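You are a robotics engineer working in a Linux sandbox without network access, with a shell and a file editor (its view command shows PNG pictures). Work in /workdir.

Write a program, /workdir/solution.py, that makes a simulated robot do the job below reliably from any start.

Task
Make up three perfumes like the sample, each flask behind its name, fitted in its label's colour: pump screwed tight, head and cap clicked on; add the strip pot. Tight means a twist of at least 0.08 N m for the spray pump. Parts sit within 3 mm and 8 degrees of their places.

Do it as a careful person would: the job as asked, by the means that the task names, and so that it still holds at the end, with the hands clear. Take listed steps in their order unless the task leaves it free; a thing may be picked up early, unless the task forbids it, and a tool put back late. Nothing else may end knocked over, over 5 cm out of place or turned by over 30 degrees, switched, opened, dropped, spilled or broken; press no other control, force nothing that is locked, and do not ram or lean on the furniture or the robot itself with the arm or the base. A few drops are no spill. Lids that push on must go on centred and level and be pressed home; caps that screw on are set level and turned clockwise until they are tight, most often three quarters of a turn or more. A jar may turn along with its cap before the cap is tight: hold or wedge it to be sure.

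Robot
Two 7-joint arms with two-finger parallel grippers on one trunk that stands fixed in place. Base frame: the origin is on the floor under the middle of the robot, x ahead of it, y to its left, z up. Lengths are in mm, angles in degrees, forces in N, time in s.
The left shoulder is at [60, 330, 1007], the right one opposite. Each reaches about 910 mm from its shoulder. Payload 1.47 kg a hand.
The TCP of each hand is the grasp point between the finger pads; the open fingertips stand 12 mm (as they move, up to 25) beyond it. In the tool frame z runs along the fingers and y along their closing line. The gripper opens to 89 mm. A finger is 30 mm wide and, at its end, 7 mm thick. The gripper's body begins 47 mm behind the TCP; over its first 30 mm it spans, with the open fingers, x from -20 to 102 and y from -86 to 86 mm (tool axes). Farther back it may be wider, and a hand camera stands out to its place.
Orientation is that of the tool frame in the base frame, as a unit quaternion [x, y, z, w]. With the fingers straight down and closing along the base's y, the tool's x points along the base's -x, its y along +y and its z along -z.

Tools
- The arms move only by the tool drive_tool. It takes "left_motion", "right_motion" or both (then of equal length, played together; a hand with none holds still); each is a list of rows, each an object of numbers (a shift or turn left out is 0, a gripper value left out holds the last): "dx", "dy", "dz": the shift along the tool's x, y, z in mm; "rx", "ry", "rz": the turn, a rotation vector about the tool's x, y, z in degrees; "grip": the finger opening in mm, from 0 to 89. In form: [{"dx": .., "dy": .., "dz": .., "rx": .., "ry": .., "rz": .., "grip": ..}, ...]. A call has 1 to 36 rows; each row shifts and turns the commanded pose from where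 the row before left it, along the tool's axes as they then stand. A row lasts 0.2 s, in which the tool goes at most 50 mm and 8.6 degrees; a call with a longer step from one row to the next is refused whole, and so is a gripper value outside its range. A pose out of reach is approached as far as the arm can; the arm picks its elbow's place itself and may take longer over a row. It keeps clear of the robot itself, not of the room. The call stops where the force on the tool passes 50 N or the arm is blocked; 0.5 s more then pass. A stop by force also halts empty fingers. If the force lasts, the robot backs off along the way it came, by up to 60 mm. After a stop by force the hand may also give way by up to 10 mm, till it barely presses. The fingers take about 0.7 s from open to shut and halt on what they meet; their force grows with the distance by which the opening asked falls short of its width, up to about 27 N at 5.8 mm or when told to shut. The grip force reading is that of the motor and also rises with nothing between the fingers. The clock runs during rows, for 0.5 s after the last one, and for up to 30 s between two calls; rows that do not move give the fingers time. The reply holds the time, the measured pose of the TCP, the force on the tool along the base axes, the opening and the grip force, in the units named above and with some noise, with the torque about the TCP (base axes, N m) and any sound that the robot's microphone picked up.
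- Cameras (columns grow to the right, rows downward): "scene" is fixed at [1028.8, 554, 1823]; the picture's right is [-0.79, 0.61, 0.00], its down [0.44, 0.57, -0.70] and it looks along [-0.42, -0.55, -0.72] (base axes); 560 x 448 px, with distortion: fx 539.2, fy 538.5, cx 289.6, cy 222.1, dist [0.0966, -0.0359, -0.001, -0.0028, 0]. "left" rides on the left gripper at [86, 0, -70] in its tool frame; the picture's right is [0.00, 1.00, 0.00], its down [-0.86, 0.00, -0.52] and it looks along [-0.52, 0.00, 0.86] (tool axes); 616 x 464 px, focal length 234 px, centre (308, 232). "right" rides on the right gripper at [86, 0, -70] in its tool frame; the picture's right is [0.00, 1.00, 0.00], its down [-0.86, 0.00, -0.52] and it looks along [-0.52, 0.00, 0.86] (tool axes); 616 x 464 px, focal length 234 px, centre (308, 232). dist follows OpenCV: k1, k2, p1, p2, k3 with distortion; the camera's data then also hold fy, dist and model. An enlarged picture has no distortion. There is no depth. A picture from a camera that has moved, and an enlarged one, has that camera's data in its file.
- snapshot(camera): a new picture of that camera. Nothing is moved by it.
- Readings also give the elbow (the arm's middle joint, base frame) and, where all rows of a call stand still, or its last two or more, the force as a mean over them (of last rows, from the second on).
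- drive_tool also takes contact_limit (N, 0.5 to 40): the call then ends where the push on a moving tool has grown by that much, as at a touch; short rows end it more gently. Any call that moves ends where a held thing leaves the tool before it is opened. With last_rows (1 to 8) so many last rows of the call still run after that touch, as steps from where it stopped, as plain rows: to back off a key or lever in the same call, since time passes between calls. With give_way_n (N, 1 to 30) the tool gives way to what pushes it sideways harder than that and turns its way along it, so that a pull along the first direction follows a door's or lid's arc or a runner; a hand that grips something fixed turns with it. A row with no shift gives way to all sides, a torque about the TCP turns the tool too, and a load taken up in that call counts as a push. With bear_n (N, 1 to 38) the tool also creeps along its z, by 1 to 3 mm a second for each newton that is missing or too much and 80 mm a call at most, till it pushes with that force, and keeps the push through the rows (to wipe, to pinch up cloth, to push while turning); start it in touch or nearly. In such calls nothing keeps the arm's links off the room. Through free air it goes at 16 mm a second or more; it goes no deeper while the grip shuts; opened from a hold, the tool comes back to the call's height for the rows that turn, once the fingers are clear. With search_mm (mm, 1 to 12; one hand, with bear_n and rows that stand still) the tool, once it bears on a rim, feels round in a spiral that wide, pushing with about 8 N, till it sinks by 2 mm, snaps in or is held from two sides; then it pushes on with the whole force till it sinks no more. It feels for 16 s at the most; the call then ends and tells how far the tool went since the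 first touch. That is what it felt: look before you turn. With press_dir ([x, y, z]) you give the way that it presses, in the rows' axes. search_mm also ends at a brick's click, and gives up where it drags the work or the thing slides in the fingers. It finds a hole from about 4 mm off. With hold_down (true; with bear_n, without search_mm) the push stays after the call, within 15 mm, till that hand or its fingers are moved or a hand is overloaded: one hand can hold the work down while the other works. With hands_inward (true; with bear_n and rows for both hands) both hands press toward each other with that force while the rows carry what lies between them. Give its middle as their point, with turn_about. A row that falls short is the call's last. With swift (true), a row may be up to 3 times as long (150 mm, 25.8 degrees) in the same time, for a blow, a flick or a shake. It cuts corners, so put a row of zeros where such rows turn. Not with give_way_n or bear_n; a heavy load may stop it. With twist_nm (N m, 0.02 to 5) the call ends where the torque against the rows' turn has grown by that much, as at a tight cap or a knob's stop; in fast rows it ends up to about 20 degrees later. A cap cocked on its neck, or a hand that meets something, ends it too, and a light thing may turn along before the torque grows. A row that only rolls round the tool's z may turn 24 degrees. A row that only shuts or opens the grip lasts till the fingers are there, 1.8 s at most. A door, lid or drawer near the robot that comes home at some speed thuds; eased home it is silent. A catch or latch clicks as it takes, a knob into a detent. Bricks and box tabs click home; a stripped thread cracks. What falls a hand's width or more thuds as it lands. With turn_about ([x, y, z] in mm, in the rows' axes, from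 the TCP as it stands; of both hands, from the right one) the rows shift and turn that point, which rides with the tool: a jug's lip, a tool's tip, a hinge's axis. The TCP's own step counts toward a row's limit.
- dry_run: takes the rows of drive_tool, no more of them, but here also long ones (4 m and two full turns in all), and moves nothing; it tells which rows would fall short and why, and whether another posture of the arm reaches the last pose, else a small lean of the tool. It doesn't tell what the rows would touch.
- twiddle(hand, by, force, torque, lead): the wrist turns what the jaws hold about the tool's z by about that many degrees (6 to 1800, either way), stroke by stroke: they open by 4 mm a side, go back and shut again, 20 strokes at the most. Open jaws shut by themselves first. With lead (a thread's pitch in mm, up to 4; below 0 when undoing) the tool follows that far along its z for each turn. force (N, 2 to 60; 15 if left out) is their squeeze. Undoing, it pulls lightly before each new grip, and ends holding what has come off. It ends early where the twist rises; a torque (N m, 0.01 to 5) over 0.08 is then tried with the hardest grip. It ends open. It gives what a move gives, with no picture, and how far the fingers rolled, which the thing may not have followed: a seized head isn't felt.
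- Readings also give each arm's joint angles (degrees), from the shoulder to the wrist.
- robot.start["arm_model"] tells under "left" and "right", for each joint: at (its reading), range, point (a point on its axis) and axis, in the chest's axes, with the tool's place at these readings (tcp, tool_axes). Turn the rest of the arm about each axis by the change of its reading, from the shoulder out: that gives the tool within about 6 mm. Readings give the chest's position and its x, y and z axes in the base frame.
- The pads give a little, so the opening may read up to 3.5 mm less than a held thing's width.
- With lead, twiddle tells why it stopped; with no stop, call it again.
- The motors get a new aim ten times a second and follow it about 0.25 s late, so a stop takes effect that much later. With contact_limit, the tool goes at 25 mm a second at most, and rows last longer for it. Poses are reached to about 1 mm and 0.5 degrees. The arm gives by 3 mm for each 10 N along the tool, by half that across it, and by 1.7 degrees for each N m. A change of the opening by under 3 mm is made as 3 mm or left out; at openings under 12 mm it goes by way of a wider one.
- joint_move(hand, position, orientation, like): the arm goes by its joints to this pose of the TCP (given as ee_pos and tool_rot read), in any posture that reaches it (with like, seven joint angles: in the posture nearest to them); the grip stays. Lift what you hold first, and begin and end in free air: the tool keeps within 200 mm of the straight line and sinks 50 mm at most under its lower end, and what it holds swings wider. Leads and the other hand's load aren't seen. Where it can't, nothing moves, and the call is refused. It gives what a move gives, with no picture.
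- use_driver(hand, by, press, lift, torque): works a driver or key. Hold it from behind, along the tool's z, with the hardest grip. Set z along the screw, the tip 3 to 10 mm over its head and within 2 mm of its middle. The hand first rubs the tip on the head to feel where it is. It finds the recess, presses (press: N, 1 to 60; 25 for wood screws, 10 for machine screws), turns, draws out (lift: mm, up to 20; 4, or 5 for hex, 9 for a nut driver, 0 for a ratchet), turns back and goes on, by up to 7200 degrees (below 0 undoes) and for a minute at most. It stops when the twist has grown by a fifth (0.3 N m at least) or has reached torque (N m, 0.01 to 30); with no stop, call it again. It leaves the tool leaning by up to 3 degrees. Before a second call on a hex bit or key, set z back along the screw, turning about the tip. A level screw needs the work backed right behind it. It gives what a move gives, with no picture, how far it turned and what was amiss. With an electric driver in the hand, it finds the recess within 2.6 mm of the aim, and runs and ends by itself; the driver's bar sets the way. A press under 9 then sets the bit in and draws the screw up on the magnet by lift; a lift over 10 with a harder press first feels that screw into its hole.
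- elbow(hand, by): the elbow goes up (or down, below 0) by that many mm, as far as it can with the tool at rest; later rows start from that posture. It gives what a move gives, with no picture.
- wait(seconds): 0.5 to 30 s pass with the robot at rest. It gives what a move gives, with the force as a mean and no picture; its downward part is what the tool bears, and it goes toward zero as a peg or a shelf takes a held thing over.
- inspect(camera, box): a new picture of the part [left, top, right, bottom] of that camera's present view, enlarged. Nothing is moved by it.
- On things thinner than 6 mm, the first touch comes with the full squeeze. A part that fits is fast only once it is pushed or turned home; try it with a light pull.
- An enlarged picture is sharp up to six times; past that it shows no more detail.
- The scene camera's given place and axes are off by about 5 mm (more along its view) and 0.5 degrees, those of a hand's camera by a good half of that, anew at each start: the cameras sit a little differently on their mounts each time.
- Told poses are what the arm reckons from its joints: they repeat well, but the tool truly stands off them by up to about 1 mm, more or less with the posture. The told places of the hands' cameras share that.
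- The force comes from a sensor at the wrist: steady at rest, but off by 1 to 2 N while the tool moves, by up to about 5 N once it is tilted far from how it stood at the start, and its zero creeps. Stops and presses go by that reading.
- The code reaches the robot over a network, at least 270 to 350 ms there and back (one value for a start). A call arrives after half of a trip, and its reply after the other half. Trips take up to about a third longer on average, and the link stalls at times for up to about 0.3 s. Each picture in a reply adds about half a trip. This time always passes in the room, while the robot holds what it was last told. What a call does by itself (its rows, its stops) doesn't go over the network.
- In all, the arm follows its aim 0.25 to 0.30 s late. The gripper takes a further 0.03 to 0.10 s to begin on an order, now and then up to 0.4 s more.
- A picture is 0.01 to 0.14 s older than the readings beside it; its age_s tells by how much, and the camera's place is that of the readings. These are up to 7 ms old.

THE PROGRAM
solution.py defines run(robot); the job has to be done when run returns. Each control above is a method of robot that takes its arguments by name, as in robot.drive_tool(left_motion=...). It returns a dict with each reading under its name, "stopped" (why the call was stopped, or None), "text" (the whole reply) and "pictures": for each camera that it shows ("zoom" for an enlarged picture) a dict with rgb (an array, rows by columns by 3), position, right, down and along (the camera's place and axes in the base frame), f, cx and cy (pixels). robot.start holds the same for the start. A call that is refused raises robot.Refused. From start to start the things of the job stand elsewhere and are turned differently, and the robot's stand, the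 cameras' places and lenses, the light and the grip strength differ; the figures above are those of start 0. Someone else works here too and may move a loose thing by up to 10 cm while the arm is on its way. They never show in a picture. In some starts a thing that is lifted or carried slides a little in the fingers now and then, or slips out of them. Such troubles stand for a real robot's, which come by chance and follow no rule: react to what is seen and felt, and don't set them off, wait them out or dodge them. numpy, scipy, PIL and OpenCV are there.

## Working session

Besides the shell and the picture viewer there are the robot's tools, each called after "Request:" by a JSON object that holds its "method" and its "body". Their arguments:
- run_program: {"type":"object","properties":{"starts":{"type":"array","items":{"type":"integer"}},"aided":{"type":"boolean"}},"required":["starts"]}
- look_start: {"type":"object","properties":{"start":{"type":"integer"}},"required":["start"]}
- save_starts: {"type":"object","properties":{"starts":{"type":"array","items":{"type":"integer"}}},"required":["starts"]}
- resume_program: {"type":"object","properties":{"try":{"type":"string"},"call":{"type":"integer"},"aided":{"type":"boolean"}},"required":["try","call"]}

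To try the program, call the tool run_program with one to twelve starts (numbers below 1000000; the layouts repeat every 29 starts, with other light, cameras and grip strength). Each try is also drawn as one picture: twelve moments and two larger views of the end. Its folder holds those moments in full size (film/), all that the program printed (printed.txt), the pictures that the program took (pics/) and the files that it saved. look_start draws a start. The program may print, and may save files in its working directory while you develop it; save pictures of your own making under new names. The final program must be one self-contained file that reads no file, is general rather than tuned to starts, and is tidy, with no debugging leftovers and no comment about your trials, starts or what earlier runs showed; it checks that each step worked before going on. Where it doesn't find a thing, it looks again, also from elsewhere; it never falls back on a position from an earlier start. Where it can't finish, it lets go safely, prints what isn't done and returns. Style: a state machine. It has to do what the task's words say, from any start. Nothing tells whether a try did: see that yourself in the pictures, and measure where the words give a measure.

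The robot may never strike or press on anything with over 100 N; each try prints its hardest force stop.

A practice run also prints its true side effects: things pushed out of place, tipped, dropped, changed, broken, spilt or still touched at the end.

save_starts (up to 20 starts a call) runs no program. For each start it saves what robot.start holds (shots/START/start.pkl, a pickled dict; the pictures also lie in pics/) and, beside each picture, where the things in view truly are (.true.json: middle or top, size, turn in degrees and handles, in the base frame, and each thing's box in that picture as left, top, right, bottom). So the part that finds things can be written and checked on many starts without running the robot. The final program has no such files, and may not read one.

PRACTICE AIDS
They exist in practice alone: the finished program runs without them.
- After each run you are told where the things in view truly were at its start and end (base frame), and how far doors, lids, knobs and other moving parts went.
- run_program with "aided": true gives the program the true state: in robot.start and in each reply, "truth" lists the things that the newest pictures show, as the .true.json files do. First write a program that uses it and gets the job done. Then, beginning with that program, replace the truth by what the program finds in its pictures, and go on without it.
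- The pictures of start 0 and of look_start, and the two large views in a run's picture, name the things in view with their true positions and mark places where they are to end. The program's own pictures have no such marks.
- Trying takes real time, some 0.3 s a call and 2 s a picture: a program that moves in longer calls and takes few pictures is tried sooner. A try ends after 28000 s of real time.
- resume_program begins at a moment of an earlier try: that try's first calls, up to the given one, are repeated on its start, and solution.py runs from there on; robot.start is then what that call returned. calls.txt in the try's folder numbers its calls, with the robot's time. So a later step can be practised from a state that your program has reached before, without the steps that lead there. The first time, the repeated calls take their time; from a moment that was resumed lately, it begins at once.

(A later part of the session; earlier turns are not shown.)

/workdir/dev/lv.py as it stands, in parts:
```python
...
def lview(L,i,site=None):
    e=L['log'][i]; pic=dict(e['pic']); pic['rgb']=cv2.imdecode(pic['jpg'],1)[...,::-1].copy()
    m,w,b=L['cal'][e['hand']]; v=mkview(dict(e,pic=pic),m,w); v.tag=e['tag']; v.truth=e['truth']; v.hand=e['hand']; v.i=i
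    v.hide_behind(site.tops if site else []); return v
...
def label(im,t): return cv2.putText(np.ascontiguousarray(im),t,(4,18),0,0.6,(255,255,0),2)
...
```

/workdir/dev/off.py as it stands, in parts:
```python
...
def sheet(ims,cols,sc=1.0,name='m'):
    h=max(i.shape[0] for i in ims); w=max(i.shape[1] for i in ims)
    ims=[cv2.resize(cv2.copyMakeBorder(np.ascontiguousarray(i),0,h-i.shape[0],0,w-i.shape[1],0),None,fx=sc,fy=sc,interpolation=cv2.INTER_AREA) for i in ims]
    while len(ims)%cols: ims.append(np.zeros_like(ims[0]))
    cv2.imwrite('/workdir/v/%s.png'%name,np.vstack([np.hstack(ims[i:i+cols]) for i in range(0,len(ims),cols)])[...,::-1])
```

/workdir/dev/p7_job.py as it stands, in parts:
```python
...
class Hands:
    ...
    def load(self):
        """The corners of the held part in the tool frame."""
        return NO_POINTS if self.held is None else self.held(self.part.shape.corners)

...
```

Request:
{"method": "run_program", "body": {"starts": [260,254,250,248,245,241,242,243], "aided": true}}

```text
start 260: the program ran to its end; ended at 3535 s after 1793 calls; force stops 0; side effects: none; picture: runs/039_start260/film.png
truly, at the start (base frame, mm): iris flask middle [616.0, 240.0, 799.0], turned -75.0 degrees; cedar flask middle [686.0, 240.0, 799.0], turned -110.0 degrees; rose flask middle [546.0, 240.0, 799.0], turned -82.0 degrees; strip pot middle [729.0, -361.0, 801.0], turned 13.0 degrees; spray pump middle [683.0, -140.0, 805.0], turned -90.0 degrees; spray head middle [537.0, -205.0, 774.0], turned -90.0 degrees; flask cap middle [697.0, 337.0, 782.0], turned 179.0 degrees; spray pump middle [547.0, -140.0, 805.0], turned -90.0 degrees; spray head middle [590.0, -214.0, 774.0], turned 111.0 degrees; flask cap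 middle [616.0, 318.0, 786.0], turned -90.0 degrees; spray pump middle [615.0, -140.0, 805.0], turned -90.0 degrees; spray head middle [637.0, -205.0, 774.0], turned -90.0 degrees; flask cap middle [546.0, 318.0, 786.0], turned -90.0 degrees; perfume stand middle [593.0, 50.0, 779.0], turned -90.0 degrees; craft board middle [615.0, 50.0, 787.0], turned -90.0 degrees; sample spray middle [703.0, 82.0, 818.0], turned -90.0 degrees
truly, at the end (base frame, mm): iris flask middle [605.0, 142.0, 807.0], turned -90.0 degrees; cedar flask middle [605.0, 76.0, 807.0], turned -91.0 degrees; rose flask middle [605.0, 10.0, 807.0], turned -90.0 degrees; strip pot middle [604.0, -52.0, 817.0], turned 166.0 degrees; spray pump middle [572.0, -445.0, 770.0], turned -65.0 degrees; spray head middle [537.0, -205.0, 774.0], turned -90.0 degrees; flask cap middle [697.0, 334.0, 783.0], turned -90.0 degrees; spray pump middle [767.0, 197.0, 771.0], turned 38.0 degrees; spray head middle [590.0, -214.0, 774.0], turned 111.0 degrees; flask cap middle [616.0, 318.0, 786.0], turned -90.0 degrees; spray pump middle [605.0, 10.0, 819.0], turned -135.0 degrees; flask cap middle [605.0, 10.0, 847.0], turned 119.0 degrees
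truly, parts that move: palette lid turns from 0 (shut) to 115 (open) degrees: -0 at the start, -0 to -0 on the way, -0 at the end; face brush head turns from 0 (shut) to 360 (open) degrees: 0 at the start, 0 to 0 on the way, 0 at the end; right bench drawer slides from 0 (shut) to 280 (open) mm: 0 at the start, 0 to 0 on the way, 0 at the end; left bench drawer slides from 0 (shut) to 280 (open) mm: 0 at the start, 0 to 0 on the way, 0 at the end
[201] carry: there is no way for the gold pump
[385] set: the black pump does not go to its place
[772] screw: the black pump does not get tight
[809] pick: the gold pump is not where it was seen
[895] screw: the black pump does not get tight
look: the gold pump is not where it was seen
[1020] screw: the black pump does not get tight
[1135] screw: the black pump does not get tight
[1271] screw: the black pump is not between the fingers
look: the black pump is not where it was seen
look: the gold pump is not where it was seen
look: the black pump is not where it was seen
look: the black pump is not where it was seen
look: the black pump is not where it was seen
look: the gold pump is not where it was seen
not done: gold pump, gold head, gold cap, black pump, black head, black cap
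calls 1793 t 3535.0 cpu 466

start 254: the program ran to its end; ended at 1876 s after 1036 calls; force stops 0; side effects: none; picture: runs/039_start254/film.png
truly, at the start (base frame, mm): iris flask middle [716.0, 140.0, 799.0], turned -75.0 degrees; cedar flask middle [767.0, 136.0, 799.0], turned 74.0 degrees; rose flask middle [633.0, 134.0, 799.0], turned 6.0 degrees; strip pot middle [734.0, -425.0, 775.0], turned 2.0 degrees; spray pump middle [783.0, -240.0, 805.0], turned -90.0 degrees; spray head middle [637.0, -305.0, 774.0], turned -90.0 degrees; flask cap middle [774.0, 232.0, 782.0], turned 116.0 degrees; spray pump middle [647.0, -240.0, 805.0], turned -90.0 degrees; spray head middle [687.0, -305.0, 774.0], turned -90.0 degrees; flask cap middle [698.0, 235.0, 782.0], turned 158.0 degrees; spray pump middle [715.0, -240.0, 805.0], turned -90.0 degrees; flask cap middle [646.0, 218.0, 786.0], turned -90.0 degrees
truly, at the end (base frame, mm): iris flask middle [705.0, 42.0, 807.0], turned -90.0 degrees; cedar flask middle [704.0, -24.0, 807.0], turned 90.0 degrees; rose flask middle [705.0, -90.0, 807.0], turned 90.0 degrees; strip pot middle [704.0, -152.0, 817.0], turned -169.0 degrees; spray pump middle [705.0, 42.0, 819.0], turned -39.0 degrees; spray head middle [705.0, 42.0, 852.0], turned -113.0 degrees; flask cap middle [705.0, 42.0, 847.0], turned 91.0 degrees; spray pump middle [704.0, -24.0, 819.0], turned -137.0 degrees; flask cap middle [704.0, -24.0, 847.0], turned -177.0 degrees; spray pump middle [705.0, -90.0, 819.0], turned -71.0 degrees; flask cap middle [705.0, -90.0, 847.0], turned -47.0 degrees
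truly, parts that move: palette lid turns from 0 (shut) to 115 (open) degrees: -0 at the start, -0 to -0 on the way, -0 at the end; middle bench drawer slides from 0 (shut) to 280 (open) mm: 0 at the start, 0 to 0 on the way, 0 at the end; right bench drawer slides from 0 (shut) to 280 (open) mm: 0 at the start, 0 to 0 on the way, 0 at the end; face brush head turns from 0 (shut) to 360 (open) degrees: 0 at the start, 0 to 0 on the way, 0 at the end; left bench drawer slides from 0 (shut) to 280 (open) mm: 0 at the start, 0 to 0 on the way, 0 at the end
[420] set: the black pump does not go to its place
look: the blue glass flask is not where it was seen
[778] pick: the black head is not where it was seen
done: three perfumes and the strip pot are on the stand
calls 1036 t 1876.0 cpu 169

start 250: the program ran to its end; ended at 1893 s after 1120 calls; force stops 0; side effects: none; picture: runs/039_start250/film.png
truly, at the start (base frame, mm): iris flask middle [615.0, 90.0, 799.0], turned -75.0 degrees; cedar flask middle [691.0, 79.0, 799.0], turned 12.0 degrees; rose flask middle [553.0, 75.0, 799.0], turned -78.0 degrees; strip pot middle [720.0, -404.0, 809.0], turned -164.0 degrees; spray pump middle [684.0, -290.0, 805.0], turned -90.0 degrees; spray head middle [538.0, -355.0, 774.0], turned -90.0 degrees; flask cap middle [686.0, 168.0, 786.0], turned -90.0 degrees; spray pump middle [548.0, -290.0, 805.0], turned -90.0 degrees; spray head middle [588.0, -355.0, 774.0], turned -90.0 degrees; flask cap middle [616.0, 168.0, 786.0], turned -90.0 degrees; spray pump middle [616.0, -290.0, 805.0], turned -90.0 degrees; flask cap middle [546.0, 168.0, 786.0], turned -90.0 degrees; nail polish cap middle [760.0, 311.0, 799.0], turned -88.0 degrees
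truly, at the end (base frame, mm): iris flask middle [606.0, -9.0, 807.0], turned -90.0 degrees; cedar flask middle [605.0, -74.0, 807.0], turned -90.0 degrees; rose flask middle [606.0, -140.0, 807.0], turned -90.0 degrees; strip pot middle [605.0, -203.0, 817.0], turned 144.0 degrees; spray pump middle [606.0, -9.0, 819.0], turned 22.0 degrees; flask cap middle [606.0, -9.0, 847.0], turned -104.0 degrees; spray pump middle [629.0, -80.0, 823.0], turned -125.0 degrees; flask cap middle [616.0, 168.0, 786.0], turned -90.0 degrees; spray pump middle [606.0, -140.0, 819.0], turned 117.0 degrees; flask cap middle [606.0, -140.0, 847.0], turned -32.0 degrees
truly, parts that move: palette lid turns from 0 (shut) to 115 (open) degrees: -0 at the start, -0 to -0 on the way, -0 at the end; middle bench drawer slides from 0 (shut) to 280 (open) mm: 0 at the start, 0 to 0 on the way, 0 at the end; right bench drawer slides from 0 (shut) to 280 (open) mm: 0 at the start, 0 to 0 on the way, 0 at the end; face brush head turns from 0 (shut) to 360 (open) degrees: 0 at the start, 0 to 0 on the way, 0 at the end; left bench drawer slides from 0 (shut) to 280 (open) mm: 0 at the start, 0 to 0 on the way, 0 at the end
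[197] carry: there is no way for the gold pump
[351] set: the black pump does not go to its place
[399] carry: the right hand was stopped: stopped in row 5 (right hand): the held thing left the tool; the commanded pose is now the measured one
look: the black pump is not where it was seen
look: the black pump is not where it was seen
look: the black pump is not where it was seen
look: the black pump is not where it was seen
[780] pick: the hand met something beside the black pump
look: the black pump is not where it was seen
look: the black pump is not where it was seen
[1042] carry: the right hand was stopped: stopped in row 5 (right hand): the held thing left the tool; the commanded pose is now the measured one
not done: black pump, black head, black cap
calls 1120 t 1892.7 cpu 291

start 248: the program ran to its end; ended at 1930 s after 1164 calls; force stops 0; side effects: pf pump red on the floor; picture: runs/039_start248/film.png
truly, at the start (base frame, mm): iris flask middle [671.0, 80.0, 799.0], turned 133.0 degrees; cedar flask middle [736.0, 90.0, 799.0], turned -110.0 degrees; rose flask middle [596.0, 90.0, 799.0], turned -82.0 degrees; strip pot middle [730.0, -237.0, 809.0], turned 144.0 degrees; spray pump middle [733.0, -290.0, 805.0], turned -90.0 degrees; spray head middle [587.0, -355.0, 774.0], turned -90.0 degrees; flask cap middle [736.0, 168.0, 786.0], turned -90.0 degrees; spray pump middle [597.0, -290.0, 805.0], turned -90.0 degrees; spray head middle [637.0, -355.0, 774.0], turned -90.0 degrees; flask cap middle [652.0, 170.0, 782.0], turned 11.0 degrees; spray pump middle [665.0, -290.0, 805.0], turned -90.0 degrees; spray head middle [687.0, -355.0, 774.0], turned -90.0 degrees; flask cap middle [596.0, 187.0, 782.0], turned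 -2.0 degrees; perfume stand middle [642.0, -100.0, 779.0], turned -90.0 degrees; craft board middle [665.0, -100.0, 787.0], turned -90.0 degrees; sample spray middle [752.0, -68.0, 818.0], turned -90.0 degrees
truly, at the end (base frame, mm): iris flask middle [654.0, -9.0, 807.0], turned 90.0 degrees; cedar flask middle [654.0, -75.0, 807.0], turned -90.0 degrees; rose flask middle [654.0, -140.0, 807.0], turned -90.0 degrees; strip pot middle [654.0, -202.0, 817.0], turned -168.0 degrees; spray pump middle [654.0, -9.0, 819.0], turned -132.0 degrees; flask cap middle [654.0, -9.0, 847.0], turned -91.0 degrees; spray pump middle [654.0, -75.0, 819.0], turned -48.0 degrees; flask cap middle [654.0, -75.0, 847.0], turned -136.0 degrees; spray pump middle [743.0, -622.0, 10.0], turned -171.0 degrees; spray head middle [687.0, -355.0, 774.0], turned -90.0 degrees; flask cap middle [596.0, 184.0, 783.0], turned -91.0 degrees
truly, parts that move: palette lid turns from 0 (shut) to 115 (open) degrees: -0 at the start, -0 to -0 on the way, -0 at the end; right bench drawer slides from 0 (shut) to 280 (open) mm: 0 at the start, 0 to 0 on the way, 0 at the end; face brush head turns from 0 (shut) to 360 (open) degrees: 0 at the start, 0 to 0 on the way, 0 at the end
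[578] set: the red pump does not go to its place
look: the red pump is not where it was seen
look: the red pump is not where it was seen
look: the red pump is not where it was seen
look: the red pump is not where it was seen
look: the red pump is not where it was seen
look: the red pump is not where it was seen
not done: red pump, red head, red cap
calls 1164 t 1930.2 cpu 220

start 245: the program ran to its end; ended at 5328 s after 2852 calls; force stops 0; side effects: pf pump red on the floor; picture: runs/039_start245/film.png
truly, at the start (base frame, mm): iris flask middle [653.0, 55.0, 799.0], turned 131.0 degrees; cedar flask middle [736.0, 40.0, 799.0], turned -110.0 degrees; rose flask middle [596.0, 40.0, 799.0], turned -82.0 degrees; strip pot middle [763.0, -466.0, 809.0], turned 25.0 degrees; spray pump middle [733.0, -340.0, 805.0], turned -90.0 degrees; spray head middle [572.0, -419.0, 774.0], turned -100.0 degrees; flask cap middle [736.0, 118.0, 786.0], turned -90.0 degrees; spray pump middle [597.0, -340.0, 805.0], turned -90.0 degrees; spray head middle [637.0, -405.0, 774.0], turned -90.0 degrees; flask cap middle [648.0, 124.0, 782.0], turned 51.0 degrees; spray pump middle [665.0, -340.0, 805.0], turned -90.0 degrees; spray head middle [687.0, -405.0, 774.0], turned -90.0 degrees; flask cap middle [583.0, 107.0, 782.0], turned 130.0 degrees; perfume stand middle [642.0, -150.0, 779.0], turned -90.0 degrees; craft board middle [665.0, -150.0, 787.0], turned -90.0 degrees; sample spray middle [752.0, -118.0, 818.0], turned -90.0 degrees
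truly, at the end (base frame, mm): iris flask middle [656.0, -58.0, 807.0], turned 89.0 degrees; cedar flask middle [668.0, -120.0, 803.0], turned 104.0 degrees; rose flask middle [653.0, -191.0, 807.0], turned 89.0 degrees; strip pot middle [652.0, -253.0, 817.0], turned 47.0 degrees; spray pump middle [656.0, -58.0, 819.0], turned 104.0 degrees; flask cap middle [656.0, -58.0, 847.0], turned 179.0 degrees; spray pump middle [685.0, -116.0, 803.0], turned 104.0 degrees; spray head middle [638.0, -405.0, 774.0], turned -90.0 degrees; flask cap middle [648.0, 126.0, 783.0], turned 131.0 degrees; spray pump middle [575.0, 110.0, 10.0], turned -62.0 degrees; spray head middle [688.0, -405.0, 774.0], turned -90.0 degrees; flask cap middle [581.0, 106.0, 783.0], turned -157.0 degrees
truly, parts that move: palette lid turns from 0 (shut) to 115 (open) degrees: -0 at the start, -0 to -0 on the way, -0 at the end; right bench drawer slides from 0 (shut) to 280 (open) mm: 0 at the start, 0 to 0 on the way, 0 at the end; face brush head turns from 0 (shut) to 360 (open) degrees: 0 at the start, 0 to 0 on the way, 0 at the end; left bench drawer slides from 0 (shut) to 280 (open) mm: 0 at the start, 0 to 0 on the way, 0 at the end
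[441] set: the gold pump does not go to its place
[633] set: the black pump does not go to its place
[802] set: the red pump does not go to its place
[913] carry: the right hand was stopped: stopped in row 3 (right hand): the held thing left the tool; the commanded pose is now the measured one
look: the red pump is not where it was seen
[1066] pick: the hand met something beside the gold pump
[1244] set: the black pump does not go to its place
[1288] pick: the hand met something beside the blue glass flask
look: the red pump is not where it was seen
[1644] set: the gold pump does not go to its place
look: the black pump is not where it was seen
look: the red pump is not where it was seen
[1853] screw: the gold pump is not between the fingers
[1899] carry: the left hand was stopped: stopped in row 4 (left hand): the held thing left the tool; the commanded pose is now the measured one
[2140] set: the black pump does not go to its place
look: the red pump is not where it was seen
look: the black pump is not where it was seen
look: the red pump is not where it was seen
look: the red pump is not where it was seen
look: the black pump is not where it was seen
look: the red pump is not where it was seen
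look: the black pump is not where it was seen
look: the red pump is not where it was seen
look: the black pump is not where it was seen
look: the red pump is not where it was seen
look: the red pump is not where it was seen
look: the black pump is not where it was seen
look: the red pump is not where it was seen
look: the black pump is not where it was seen
not done: black pump, black head, black cap, red pump, red head, red cap
calls 2852 t 5328.0 cpu 786

start 241: the program ran to its end; ended at 1376 s after 744 calls; force stops 0; side effects: none; picture: runs/039_start241/film.png
truly, at the start (base frame, mm): iris flask middle [634.0, 90.0, 799.0], turned 90.0 degrees; cedar flask middle [686.0, 90.0, 799.0], turned -110.0 degrees; rose flask middle [539.0, 105.0, 799.0], turned -110.0 degrees; strip pot middle [547.0, -418.0, 809.0], turned 27.0 degrees; spray pump middle [683.0, -290.0, 805.0], turned -90.0 degrees; spray head middle [551.0, -364.0, 774.0], turned -36.0 degrees; flask cap middle [676.0, 183.0, 782.0], turned -131.0 degrees; spray pump middle [547.0, -290.0, 805.0], turned -90.0 degrees; spray head middle [587.0, -355.0, 774.0], turned -90.0 degrees; flask cap middle [616.0, 168.0, 786.0], turned -90.0 degrees; spray pump middle [615.0, -290.0, 805.0], turned -90.0 degrees; spray head middle [637.0, -355.0, 774.0], turned -90.0 degrees; flask cap middle [546.0, 168.0, 786.0], turned -90.0 degrees; perfume stand middle [592.0, -100.0, 779.0], turned -90.0 degrees; craft board middle [615.0, -100.0, 787.0], turned -90.0 degrees; sample spray middle [702.0, -68.0, 818.0], turned -90.0 degrees
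truly, at the end (base frame, mm): iris flask middle [605.0, -9.0, 807.0], turned 91.0 degrees; cedar flask middle [605.0, -74.0, 807.0], turned -90.0 degrees; rose flask middle [605.0, -140.0, 807.0], turned -90.0 degrees; strip pot middle [605.0, -202.0, 817.0], turned -169.0 degrees; spray pump middle [605.0, -9.0, 819.0], turned -41.0 degrees; flask cap middle [605.0, -9.0, 847.0], turned 72.0 degrees; spray pump middle [605.0, -74.0, 819.0], turned -176.0 degrees; flask cap middle [605.0, -74.0, 847.0], turned -158.0 degrees; spray pump middle [605.0, -140.0, 819.0], turned -133.0 degrees; flask cap middle [605.0, -140.0, 847.0], turned -131.0 degrees
truly, parts that move: palette lid turns from 0 (shut) to 115 (open) degrees: -0 at the start, -0 to -0 on the way, -0 at the end; right bench drawer slides from 0 (shut) to 280 (open) mm: 0 at the start, 0 to 0 on the way, 0 at the end; left bench drawer slides from 0 (shut) to 280 (open) mm: 0 at the start, 0 to 0 on the way, 0 at the end
done: three perfumes and the strip pot are on the stand
calls 744 t 1376.0 cpu 93

start 242: the program ran to its end; ended at 884 s after 457 calls; force stops 0; side effects: pf pump red is still touched; picture: runs/039_start242/film.png
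truly, at the start (base frame, mm): iris flask middle [618.0, 210.0, 799.0], turned -8.0 degrees; cedar flask middle [686.0, 190.0, 799.0], turned -110.0 degrees; rose flask middle [546.0, 190.0, 799.0], turned -82.0 degrees; strip pot middle [609.0, -370.0, 775.0], turned 178.0 degrees; spray pump middle [683.0, -190.0, 805.0], turned -90.0 degrees; spray head middle [537.0, -255.0, 774.0], turned -90.0 degrees; flask cap middle [682.0, 252.0, 782.0], turned -116.0 degrees; spray pump middle [547.0, -190.0, 805.0], turned -90.0 degrees; spray head middle [587.0, -255.0, 774.0], turned -90.0 degrees; flask cap middle [616.0, 268.0, 786.0], turned -90.0 degrees; spray pump middle [615.0, -190.0, 805.0], turned -90.0 degrees; spray head middle [651.0, -241.0, 774.0], turned -72.0 degrees; flask cap middle [546.0, 268.0, 786.0], turned -90.0 degrees; perfume stand middle [593.0, 0.0, 779.0], turned -90.0 degrees; craft board middle [615.0, 0.0, 787.0], turned -90.0 degrees; sample spray middle [703.0, 32.0, 818.0], turned -90.0 degrees
truly, at the end (base frame, mm): iris flask middle [604.0, 91.0, 807.0], turned 92.0 degrees; cedar flask middle [604.0, 26.0, 807.0], turned -90.0 degrees; rose flask middle [603.0, -40.0, 807.0], turned -90.0 degrees; strip pot middle [609.0, -370.0, 775.0], turned 178.0 degrees; spray pump middle [604.0, 91.0, 819.0], turned -73.0 degrees; spray head middle [537.0, -255.0, 774.0], turned -90.0 degrees; flask cap middle [680.0, 250.0, 783.0], turned -131.0 degrees; spray pump middle [617.0, 26.0, 846.0], turned -105.0 degrees; spray head middle [587.0, -255.0, 774.0], turned -90.0 degrees; flask cap middle [615.0, 268.0, 786.0], turned -90.0 degrees; spray pump middle [587.0, -44.0, 909.0], turned 176.0 degrees; spray head middle [650.0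, -241.0, 774.0], turned -72.0 degrees; flask cap middle [545.0, 268.0, 786.0], turned -90.0 degrees; perfume stand middle [592.0, 0.0, 779.0], turned -90.0 degrees; craft board middle [615.0, 0.0, 787.0], turned -90.0 degrees; sample spray middle [702.0, 32.0, 818.0], turned -90.0 degrees
truly, parts that move: palette lid turns from 0 (shut) to 115 (open) degrees: -0 at the start, -0 to -0 on the way, -0 at the end; right bench drawer slides from 0 (shut) to 280 (open) mm: 0 at the start, 0 to 0 on the way, 0 at the end
[341] set: the black pump does not go to its place
[453] set: the right hand fell short of its goal
[454] recover: the right hand fell short of its goal
[455] recover: the right hand fell short of its goal
[456] recover: the right hand fell short of its goal
finish: the right hand fell short of its goal
not done: gold head, gold cap, black pump, black head, black cap, red pump, red head, red cap, strip pot
calls 457 t 883.8 cpu 55

start 243: the program ran to its end; ended at 2201 s after 1253 calls; force stops 0; side effects: none; picture: runs/039_start243/film.png
truly, at the start (base frame, mm): iris flask middle [714.0, 156.0, 799.0], turned 12.0 degrees; cedar flask middle [788.0, 154.0, 799.0], turned -154.0 degrees; rose flask middle [646.0, 140.0, 799.0], turned -82.0 degrees; strip pot middle [655.0, -415.0, 801.0], turned -169.0 degrees; spray pump middle [783.0, -240.0, 805.0], turned -90.0 degrees; spray head middle [637.0, -305.0, 774.0], turned -90.0 degrees; flask cap middle [786.0, 218.0, 786.0], turned -90.0 degrees; spray pump middle [647.0, -240.0, 805.0], turned -90.0 degrees; spray head middle [673.0, -290.0, 774.0], turned 105.0 degrees; flask cap middle [716.0, 218.0, 786.0], turned -90.0 degrees; spray pump middle [715.0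, -240.0, 805.0], turned -90.0 degrees; spray head middle [753.0, -295.0, 774.0], turned -66.0 degrees; flask cap middle [646.0, 218.0, 786.0], turned -90.0 degrees
truly, at the end (base frame, mm): iris flask middle [705.0, 42.0, 807.0], turned 90.0 degrees; cedar flask middle [705.0, -25.0, 807.0], turned -90.0 degrees; rose flask middle [705.0, -91.0, 807.0], turned -90.0 degrees; strip pot middle [704.0, -152.0, 817.0], turned 176.0 degrees; spray pump middle [769.0, -244.0, 825.0], turned 0.0 degrees; spray head middle [637.0, -305.0, 774.0], turned -90.0 degrees; flask cap middle [786.0, 218.0, 786.0], turned -90.0 degrees; spray pump middle [705.0, -25.0, 819.0], turned -133.0 degrees; flask cap middle [705.0, -25.0, 847.0], turned -165.0 degrees; spray pump middle [705.0, -91.0, 819.0], turned -164.0 degrees; flask cap middle [705.0, -91.0, 847.0], turned -91.0 degrees
truly, parts that move: palette lid turns from 0 (shut) to 115 (open) degrees: -0 at the start, -0 to -0 on the way, -0 at the end; right bench drawer slides from 0 (shut) to 280 (open) mm: 0 at the start, 0 to 0 on the way, 0 at the end; left bench drawer slides from 0 (shut) to 280 (open) mm: 0 at the start, 0 to 0 on the way, 0 at the end
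[400] set: the gold pump does not go to its place
[640] pick: the gold pump is not between the fingers
[679] pick: the gold pump is not where it was seen
[718] pick: the gold pump is not between the fingers
[756] pick: the hand met something beside the gold pump
[796] pick: the gold pump is not between the fingers
[839] pick: the gold pump is not between the fingers
[879] pick: the gold pump is not between the fingers
[922] pick: the gold pump is not between the fingers
[970] pick: the gold pump is not between the fingers
[1007] pick: the gold pump is not where it was seen
[1048] pick: the gold pump is not between the fingers
not done: gold pump, gold head, gold cap
calls 1253 t 2200.5 cpu 261
```

```bash
cd /workdir/dev; cat no.py; for s in 260 254 250 248 245 241 242 243; do python3 no.py 039 $s RESURVEY moved spot calibrated | cut -c1-170; done
```

```text
import sys,pickle,glob,numpy as np
# nt.py run start [filters]: print notes
def fmt(v):
    if isinstance(v,tuple): return ''
    if isinstance(v,np.ndarray): return '['+' '.join('%.1f'%x if abs(v).max()>0.6 else '%.2f'%x for x in v)+']'
    if isinstance(v,(float,np.floating)): return '%.2f'%v
    return str(v)[:70]
for d in sorted(glob.glob('/workdir/runs/%s_start%s'%(sys.argv[1],sys.argv[2]))):
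    L=pickle.load(open(d+'/log.pkl','rb')); print('==',d[-8:])
    for n in L['notes']:
        s='%d/%d '%n[:2]+' '.join(fmt(v) for v in n[2:])
        if len(sys.argv)<4 or any(f in s for f in sys.argv[3:]): print(s)
== start260
5/0 spot 1 0.84 [593.4 50.8 790.0] 0.00
32/9 calibrated 5 4 0.66
61/18 calibrated 5 4 0.66
80/22 RESURVEY 1 [2.7 -0.9 -0.8 -0.3 -0.5 -0.1] [0.7 -0.5 -0.0]
85/23 spot 1 0.81 [591.8 50.3 790.0] 0.00
115/32 calibrated 5 4 0.73
148/41 calibrated 5 4 0.58
148/41 moved [0.24 0.28 0.00] -0.08 [0.8 -0.4 0.0]
1197/153 spot 1 0.74 [594.0 53.7 790.0] 0.00
1228/162 calibrated 5 4 0.60
1257/171 calibrated 5 4 0.56
1257/171 moved [0.29 -0.16 0.00] -0.13 [0.8 -0.4 0.0]
1671/285 RESURVEY 5 [1.3 -0.1 -0.0 -0.1 -0.2 0.2] [0.8 -0.4 0.0]
1678/286 spot 1 0.77 [595.3 51.9 790.0] 0.00
1708/295 calibrated 5 4 0.56
1737/304 calibrated 5 4 0.65
1737/304 moved [0.16 0.09 0.03] 0.01 [0.8 -0.3 -0.0]
== start254
5/0 spot 1 0.82 [691.6 -49.6 790.0] 0.00
32/9 calibrated 5 4 0.72
61/18 calibrated 5 4 0.69
205/33 RESURVEY 4 [0.6 0.3 1.3 0.2 0.1 -0.3] [-0.17 0.01 0.00]
210/34 spot 1 0.65 [691.1 -50.7 790.0] 0.00
213/35 spot 2 0.68 [691.1 -50.7 790.0] 0.00
240/44 calibrated 5 4 0.69
269/53 calibrated 5 4 0.55
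269/53 moved [0.04 -0.16 -0.01] 0.01 [-0.06 0.01 -0.02]
703/92 RESURVEY 7 [0.2 0.2 1.4 0.2 0.2 -0.4] [-0.06 0.01 -0.02]
708/93 spot 1 0.53 [690.9 -51.8 790.0] 0.00
711/94 spot 2 0.60 [690.9 -49.8 790.0] 0.00
714/95 spot 3 0.60 [690.9 -49.8 790.0] 0.00
742/104 calibrated 5 4 0.57
771/113 calibrated 5 4 0.66
771/113 moved [0.13 0.18 0.01] -0.11 [0.05 -0.01 -0.02]
== start250
5/0 spot 1 0.85 [590.9 -93.3 790.0] 0.00
32/9 calibrated 5 4 0.71
61/18 calibrated 5 4 0.68
118/30 RESURVEY 3 [0.9 -1.0 -7.1 0.0 0.3 -0.1] [-0.31 -0.21 0.03]
124/31 spot 1 0.77 [591.3 -100.6 790.0] 0.00
152/40 calibrated 5 4 0.69
182/49 calibrated 5 4 0.56
182/49 moved [-0.02 0.03 -0.04] -0.03 [-0.44 -0.14 -0.01]
== start248
5/0 spot 1 0.85 [641.7 -102.7 790.0] 0.00
32/9 calibrated 5 4 0.72
64/18 calibrated 5 4 0.69
328/36 RESURVEY 5 [1.0 -0.9 4.6 -0.0 -0.1 -0.2] [-0.15 -0.03 0.01]
333/37 spot 1 0.70 [641.7 -100.8 790.0] 0.00
360/46 calibrated 5 4 0.69
390/55 calibrated 5 4 0.56
390/55 moved [-0.43 -0.08 -0.01] -0.05 [-0.21 -0.09 -0.01]
1022/174 RESURVEY 8 [0.7 -0.5 4.7 0.1 -0.1 -0.1] [-0.21 -0.09 -0.01]
1028/175 spot 1 0.61 [641.1 -99.9 790.0] 0.00
1031/176 spot 2 0.71 [641.1 -99.9 790.0] 0.00
1058/185 calibrated 5 4 0.68
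1088/194 calibrated 5 4 0.56
1088/194 moved [-0.33 0.18 -0.01] -0.02 [-0.15 -0.07 -0.00]
== start245
5/0 spot 1 0.86 [639.2 -151.2 790.0] 0.00
32/9 calibrated 5 4 0.71
64/18 calibrated 5 4 0.68
81/22 RESURVEY 1 [-1.6 -1.2 1.8 0.4 0.0 0.1] [-0.51 0.11 -0.01]
86/23 spot 1 0.83 [641.1 -149.8 790.0] 0.00
114/32 calibrated 5 4 0.76
144/41 calibrated 5 4 0.60
144/41 moved [-0.25 -0.03 0.07] -0.11 [-0.7 0.1 0.0]
163/45 RESURVEY 2 [-2.1 -1.5 1.4 0.3 0.1 0.3] [-0.7 0.1 0.0]
168/46 spot 1 0.78 [640.9 -149.3 790.0] 0.00
195/55 calibrated 5 4 0.59
227/64 calibrated 5 4 0.69
227/64 moved [-0.03 -0.12 -0.03] 0.08 [-0.7 0.2 0.0]
839/108 spot 1 0.58 [643.2 -147.5 790.0] 0.00
842/109 spot 2 0.63 [641.2 -149.5 790.0] 0.00
872/118 calibrated 5 4 0.65
901/127 calibrated 5 4 0.52
901/127 moved [1.4 0.4 0.0] 0.06 [-0.7 0.2 0.0]
947/139 spot 1 0.56 [638.9 -149.0 790.0] 0.00
950/140 spot 2 0.62 [638.9 -149.0 790.0] 0.00
977/149 calibrated 5 4 0.58
1009/158 calibrated 5 4 0.59
1009/158 moved [-2.8 -0.5 0.0] -0.65 [-0.46 0.04 0.01]
1932/269 spot 1 0.60 [640.9 -150.3 790.0] 0.00
1935/270 spot 2 0.65 [640.9 -150.3 790.0] 0.00
1962/279 calibrated 5 4 0.66
1991/288 calibrated 5 4 0.55
1991/288 moved [1.0 -0.0 -0.0] -0.25 [-0.7 0.1 0.0]
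== start241
5/0 spot 1 0.90 [590.7 -98.3 790.0] 0.00
32/9 calibrated 5 4 0.71
61/18 calibrated 5 4 0.68
82/22 RESURVEY 1 [2.1 -2.0 0.9 0.1 -0.0 0.3] [-0.25 -0.38 -0.04]
87/23 spot 1 0.86 [592.9 -100.1 790.0] 0.00
114/32 calibrated 5 4 0.75
147/41 calibrated 5 4 0.61
147/41 moved [-0.06 0.02 0.02] -0.02 [-0.20 -0.23 0.02]
651/81 RESURVEY 12 [2.1 -1.4 0.9 0.2 -0.0 0.3] [-0.20 -0.23 0.02]
656/82 spot 1 0.58 [593.0 -100.4 790.0] 0.00
659/83 spot 2 0.71 [593.0 -100.4 790.0] 0.00
689/92 calibrated 5 4 0.52
718/101 calibrated 5 4 0.57
718/101 moved [0.27 -0.25 -0.02] 0.04 [-0.22 -0.28 -0.00]
== start242
5/0 spot 1 0.83 [591.1 3.9 790.0] 0.00
32/9 calibrated 5 4 0.71
61/18 calibrated 5 4 0.68
== start243
5/0 spot 1 0.84 [689.6 -49.4 790.0] 0.00
32/9 calibrated 5 4 0.73
61/18 calibrated 5 4 0.69
101/26 RESURVEY 2 [1.4 -0.1 4.2 0.4 0.1 0.0] [-0.17 -0.57 0.00]
106/27 spot 1 0.72 [691.4 -50.7 790.0] 0.00
134/36 calibrated 5 4 0.73
164/45 calibrated 5 4 0.57
164/45 moved [0.10 -0.01 0.01] 0.01 [-0.04 -0.50 -0.01]
183/49 RESURVEY 3 [1.2 -0.2 4.2 0.4 0.1 0.0] [-0.04 -0.50 -0.01]
188/50 spot 1 0.69 [691.6 -49.7 790.0] 0.00
215/59 calibrated 5 4 0.59
247/68 calibrated 5 4 0.64
247/68 moved [-0.15 0.03 0.01] -0.04 [-0.19 -0.52 0.01]
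```

```bash
cd /workdir/dev; cat > t49.py <<'EOF'
import pickle,sys,glob,numpy as np
for d in sorted(glob.glob('/workdir/runs/%s_start*'%sys.argv[1])):
    L=pickle.load(open(d+'/log.pkl','rb')); print('==',d[-3:]); line=None; cnt=0
    for n in L['notes']:
        k=n[2]
        if k=='plan' and 'pump' in n[3]:
            if line and cnt<5: print(line[:420]); cnt+=1
            line='%d %s %s:'%(n[0],n[3],n[5])
        elif line and k=='TILTED': line+=' T%.0f'%n[4]
        elif line and k=='set' and 'pump' in n[3]: line+=' %d:%.0f'%(n[4],n[5][2])
        elif line and k=='nudged': line+='>%.0f'%n[4]
        elif line and k=='TROUBLE': line+=' !'+n[3]
    if cnt<5: print(line[:420])
EOF
python3 t49.py 039
```

```text
== 241
192 gold pump r3.4 0/-47>0/-30 w21: T9 9:47 9:37 9:37 9:37 9:36 16:10 16:9 16:9 16:12 16:9 2:36 2:36 2:36 2:36 2:36 5:0
314 black pump r3.4 0/83>0/-25 w21: T-8 8:36 8:46 8:47 8:36 8:4>4 1:-0
390 red pump r3.4 0/40>0/-19 w21: T-13 13:36 13:36 13:36 13:36 13:36 6:47 6:47 6:48 6:48 6:4>0
== 242
122 gold pump r4.2 10/-27>9/-40 w21: T-11 21:37 21:47 21:36 21:36 21:47 14:0
200 black pump r3.4 0/43>0/-33 w21: T-17 17:8 17:11 17:9 17:9 17:13 10:12 10:11 10:9 10:9 10:12 24:9 24:11 24:10 24:10 24:11 3:11 3:10 3:11 3:8 3:10 31:10 31:9 31:9 31:8 31:9 4:10 4:13 4:9 4:8 4:11 38:11 38:9 38:9 38:9 38:9 !SET
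386 red pump r3.4 0/77>0/-28 w21: T8 8:37 8:47 8:47 8:47 8:36 15:10 15:9 15:11 15:12 15:9 1:47 1:37 1:37 1:47 1:36 22:12 !SET !RECOVER !RECOVER !RECOVER
== 243
253 gold pump r5.0 20/37>19/-16 w21: T-17 37:12 37:15 37:11 37:9 37:14 30:14 30:11 30:11 30:9 30:17 44:9 44:11 44:11 44:10 44:12 23:35 23:35 23:35 23:35 23:36 51:9 51:9 51:9 51:8>8 51:10 16:47 16:47 16:47 16:47 16:47 58:8 58:8 58:9 58:8 58:9 !SET
450 black pump r5.0 20/40>19/-28 w21: T-12 32:35 32:35 32:35 32:35 32:36 25:4>-0
541 red pump r4.3 10/69>9/-21 w21: T-8 18:47 18:47 18:47 18:47 18:4>4 11:3>-0
636 gold pump r5.7 29/-61>29/52 w21: !PICK
678 gold pump r6.2 30/118>29/127 w21: !PICK
== 245
253 gold pump r4.3 10/-41>9/-87 w21: T-12 23:35 23:35 23:35 23:35 23:35 16:37 16:45 16:34 16:45 16:45 30:30 30:26 30:7>7 30:8>8 30:7>7 9:30 9:30 9:29 9:29 9:28 37:4>4 37:6>6 37:5>4 37:5>4 37:5>6 2:29 2:29 2:29 2:30 2:29 44:4>4 44:5>5 44:5>5 44:5>4 44:5>5 !SET
488 black pump r3.4 0/-65>0/-19 w21: T-8 8:47 8:47 8:47 8:47 8:4>3 1:13 1:13 1:13 1:13 1:13 15:12 15:12 15:12 15:12 15:12 6:12 6:12 6:12 6:12 6:13 22:12 22:12 22:14 22:12 22:12 13:13 13:13 13:13 13:13 13:12 29:12 29:12 29:12 29:13 29:12 !SET
690 red pump r3.4 0/-46>0/-13 w21: T16 16:9 16:8>6 16:10 16:13 16:6>6 9:16 9:14 9:13 9:13 9:6>6 2:17 2:13 2:12 2:12 2:6>6 5:16 5:15 5:17 5:17 5:7>5 !SET !CARRY
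1064 gold pump r4.3 10/2>9/52 w21: !PICK
1103 black pump l6.7 30/-132>59/-69 w21: 60:14 60:14 60:14 60:14 60:14 53:15 53:15 53:15 53:15 53:15 67:15 67:15 67:15 67:15 67:15 46:14 46:14 46:14 46:14 46:14 74:16 74:16 74:16 74:16 74:16 39:13 39:13 39:13 39:13 39:13 81:15 81:15 81:15 81:15 81:15 !SET !PICK
== 248
135 gold pump r4.3 10/32>9/-30 w21: T12 2:35 2:35 2:35 2:34 2:8 5:33 5:34 5:34 5:34 5:33 12:45 12:45 12:45 12:45 12:35 19:-2
262 black pump r3.4 0/-44>0/-23 w21: T-9 9:36 9:47 9:36 9:36 9:46 2:-0
396 red pump r3.4 0/-47>0/-17 w21: T-18 18:9 18:13 18:9 18:9 18:13 11:8 11:10 11:9 11:9 11:13 25:8>8 25:10 25:9 25:9 25:10 4:12 4:11 4:11 4:8 4:18 32:6>6 32:6>6 32:6>6 32:6>6 32:6>6 3:32 3:32 3:32 3:32 3:43 39:6>5 39:5>5 39:4>4 39:4>4 39:5>4 !SET
== 250
191 gold pump r3.4 0/-32>0/-30 w21: T17 !CARRY
236 black pump r3.4 0/-18>0/-25 w21: T13 13:35 13:35 13:35 13:35 13:35 20:11 20:9 20:13 20:12 20:8 6:37 6:35 6:34 6:34 6:8>9 1:36 1:35 1:35 1:36 1:35 8:47 8:47 8:47 8:47 8:36 !SET
393 red pump r3.4 0/-77>0/-19 w21: T-10 !CARRY
436 red pump r13.1 12/-23>12/-73 w17 REST: 12:0
486 gold pump r3.4 0/-68>0/14 w21: 0:0
== 254
130 gold pump r5.0 20/-42>20/-16 w21: T-7 27:46 27:2
275 black pump r5.0 9/73>9/4 w21: T-15 25:35 25:35 25:35 25:35 25:35 18:47 18:47 18:47 18:36 18:4>3 32:14 32:14 32:14 32:14 32:14 11:14 11:14 11:14 11:14 11:14 39:15 39:15 39:15 39:15 39:14 4:14 4:14 4:14 4:14 4:15 46:15 46:15 46:15 46:14 46:15 !SET
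508 red pump r4.2 10/-3>9/10 w21: T-6 16:47 16:47 16:47 16:36 16:46 9:0 !PICK
== 260
195 gold pump r5.0 20/-32>20/-45 w21: T17 !CARRY
244 black pump l4.3 9/38>9/-53 w21: T16 6:35 6:34 6:34 6:34 6:33 13:16 13:18 13:15 13:10 13:11 1:24 1:17 1:29 1:13 1:19 20:9 20:8 20:9 20:9 20:9 8:32 8:32 8:32 8:17 8:21 27:12 27:8 27:8 27:8 27:9 15:33 15:33 15:33 15:33 15:33 !SET
432 red pump r3.4 0/27>0/-32 w21: T8 8:37 8:37 8:47 8:47 8:36 15:8 15:8 15:9 15:8 1:47 1:47 1:37 1:47 1:35 6:-1
551 gold pump r20.6 24/145>0/-59 w17 REST: 0:-1
572 black pump l3.7 0/-66>0/54 w21: 0:4>4 0:4>4 0:4>4 0:4>4 0:4>4 7:5>5 7:5>5 7:4>5 7:4>4 7:4>5 7:3>4 7:3>3 !SCREW
```

```bash
cd /workdir/dev; cat > t50.py <<'EOF'
import pickle,sys,glob,numpy as np,os
tot=0
for d in sorted(glob.glob('/workdir/runs/0[123]*_start*')):
    if d.split('/')[-1][:3] in('037','038','039') or not os.path.exists(d+'/log.pkl'): continue
    try: L=pickle.load(open(d+'/log.pkl','rb'))
    except Exception: continue
    if not isinstance(L,dict) or 'notes' not in L: continue
    lines=[]
    for n in L['notes']:
        k=n[2]
        if k=='plan' and 'pump' in str(n[3]): lines.append(['%s %d/%d %s %s:'%(d.split('/')[-1],n[0],n[1],n[3],n[-1]),[]])
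        elif lines and k=='set' and 'pump' in str(n[3]):
            v=[a for a in n[4:] if isinstance(a,np.ndarray)][0]; lines[-1][1].append(round(float(v[2])))
    for l,z in lines:
        if z and 'REST' not in l:
            tot+=1
            if len(z)>1: print(l,z)
print(tot)
EOF
python3 t50.py; cat ih.py | head -30
```

```text
016_start1 127/37 gold pump r5.0 20/36>20/-39 w21: [4, 5, 4, 4, 2]
016_start2 127/36 gold pump r5.0 20/-22>20/-29 w21: [3, 4, 0]
016_start2 210/44 black pump r4.5 9/3>9/-23 w21: [4, 4, 4, 4, 0]
016_start3 247/64 red pump r3.6 0/18>0/78 w21: [3, 0]
016_start6 520/136 black pump r8.7 10/-39>80/-84 w21: [4, 5, 1]
017_start11 276/53 black pump r5.0 20/53>20/-28 w21: [4, 4, 0]
017_start11 359/61 red pump r4.4 9/-85>9/-21 w21: [4, 4, 4, 4, 0]
017_start12 127/37 gold pump r5.0 20/24>20/-39 w21: [4, 3, 0]
017_start12 199/45 black pump r4.5 10/-28>9/-32 w21: [4, 4, 0]
017_start12 271/53 red pump r3.6 0/-52>0/-56 w21: [4, 3, 0]
017_start19 191/43 black pump r4.3 10/72>9/-29 w21: [4, 4, 0]
017_start20 126/37 gold pump r4.9 20/-37>20/21 w21: [5, 5, 5, 5, 0]
017_start22 125/35 gold pump r5.0 20/-24>20/-16 w21: [4, 0]
017_start22 233/42 black pump r5.1 20/67>20/-28 w21: [4, 0]
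017_start22 312/49 red pump r4.3 9/-86>9/-21 w21: [4, 0]
017_start4 191/43 black pump r3.4 0/34>0/-29 w21: [4, 0]
017_start5 128/37 gold pump r4.2 10/20>9/-8 w21: [3, 3, 0]
017_start5 201/45 black pump r3.4 0/-42>0/-33 w21: [4, 5, 0]
017_start5 273/53 red pump r3.4 0/-31>0/-28 w21: [4, 0]
017_start8 200/45 black pump r4.3 10/15>10/-16 w21: [3, -1]
017_start8 267/52 red pump r3.6 0/-87>0/33 w21: [4, -2]
018_start10 125/31 gold pump r4.3 10/55>9/39 w21: [4, 0]
018_start10 257/39 red pump r3.4 0/-56>0/-28 w21: [4, 0]
019_start15 235/45 red pump r3.4 0/81>0/-23 w21: [4, 3, 0]
019_start18 238/45 black pump r3.4 0/19>0/-25 w21: [4, 0]
020_start131 187/34 black pump r3.4 0/82>0/-29 w21: [4, 0]
020_start144 243/37 red pump r3.4 0/86>0/-32 w21: [4, -1]
021_start12 303/48 red pump r3.6 0/80>0/78 w21: [4, 0]
021_start7 189/34 black pump r4.3 9/53>9/-44 w21: [4, 4]
022_start28 389/90 black pump l4.4 9/66>9/-53 w21: [4, 47, 3]
022_start4 187/34 black pump r3.4 0/67>0/-29 w21: [4, 0]
033_start232 159/31 gold pump r4.2 10/33>9/-26 w21: [5, 0]
033_start236 184/34 black pump r3.4 0/-66>0/-29 w21: [4, 0]
034_start241 242/37 red pump r3.4 0/-49>0/-19 w21: [4, 4]
034_start242 251/37 red pump r3.4 0/-73>0/-28 w21: [4, 0]
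034_start247 251/37 red pump r3.4 0/-55>0/-23 w21: [4, 0]
035_start32 534/104 gold pump l6.6 10/-42>80/-106 w21: [7, 7, 7, 7, 7, 7]
035_start39 374/78 red pump r3.4 0/30>0/-28 w21: [5, 0]
035_start41 270/53 gold pump r4.9 20/4>20/27 w21: [5, 0]
035_start41 340/56 black pump r4.3 9/-36>10/-16 w21: [4, 0]
036_start254 212/34 black pump r5.0 20/-71>20/-28 w21: [35, 7, 7, 8, 7, 7]
036_start260 194/34 black pump l4.3 10/-11>9/-53 w21: [46, -1]
310
from lv import *
def cases(run,s):
    L=rl(run,s); out=[]
    for n in L['notes']:
        if n[2] in('taken','hover'):
            v=lview(L,n[1]); part=lpart(L,n[3]); held=Pose(*[x for x in n if isinstance(x,tuple)][0][1:]); pose=v.tool@held
            mid=Z*(part.shape.corners[:,2].min()+part.shape.corners[:,2].max())/2
            T=[t for t in v.truth or [] if part.kind in t['name'].replace('flask cap','cap') and np.linalg.norm(np.array(t['centre'])-pose(mid))<25]
            tr=None
            if T: tr=((np.array(T[0]['centre'])-pose(mid))@v.tool.R,T[0].get('tilt'),angle_between(pose.R[:,2],Z))
            out.append((n,v,part,held,tr))
    return out
if __name__=='__main__':
  for d in sorted(glob.glob('/workdir/runs/%s_start*'%sys.argv[1])):
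    s=d.split('start')[1]; rows=[]
    for n,v,part,held,tr in cases(sys.argv[1],s):
        if tr and n[2]=='hover': rows.append('%s%d fit(%.1f %.1f %.0f) true(%.1f %.1f %.1f t%s/%.0f)'%(part.kind[:2],n[1],n[5][0],n[5][2],n[6],*tr[0],tr[1],tr[2]))
    print(s,' | '.join(rows))
```

```bash
cd /workdir/dev; cat > t51.py <<'EOF'
from lv import *
ims=[]
for d in sorted(glob.glob('/workdir/runs/017_start*'))[:6]:
    s=d.split('start')[1]; L=pickle.load(open(d+'/log.pkl','rb'))
    for n in L['notes']:
        if n[2] in('taken','hover') and 'pump' in n[3] and len(ims)<18:
            v=lview(L,n[1]); ims.append(label(v.rgb.copy(),'%s %s'%(s,n[2])))
sheet(ims,6,0.45)
EOF
python3 t51.py
```

```text
(no output)
```

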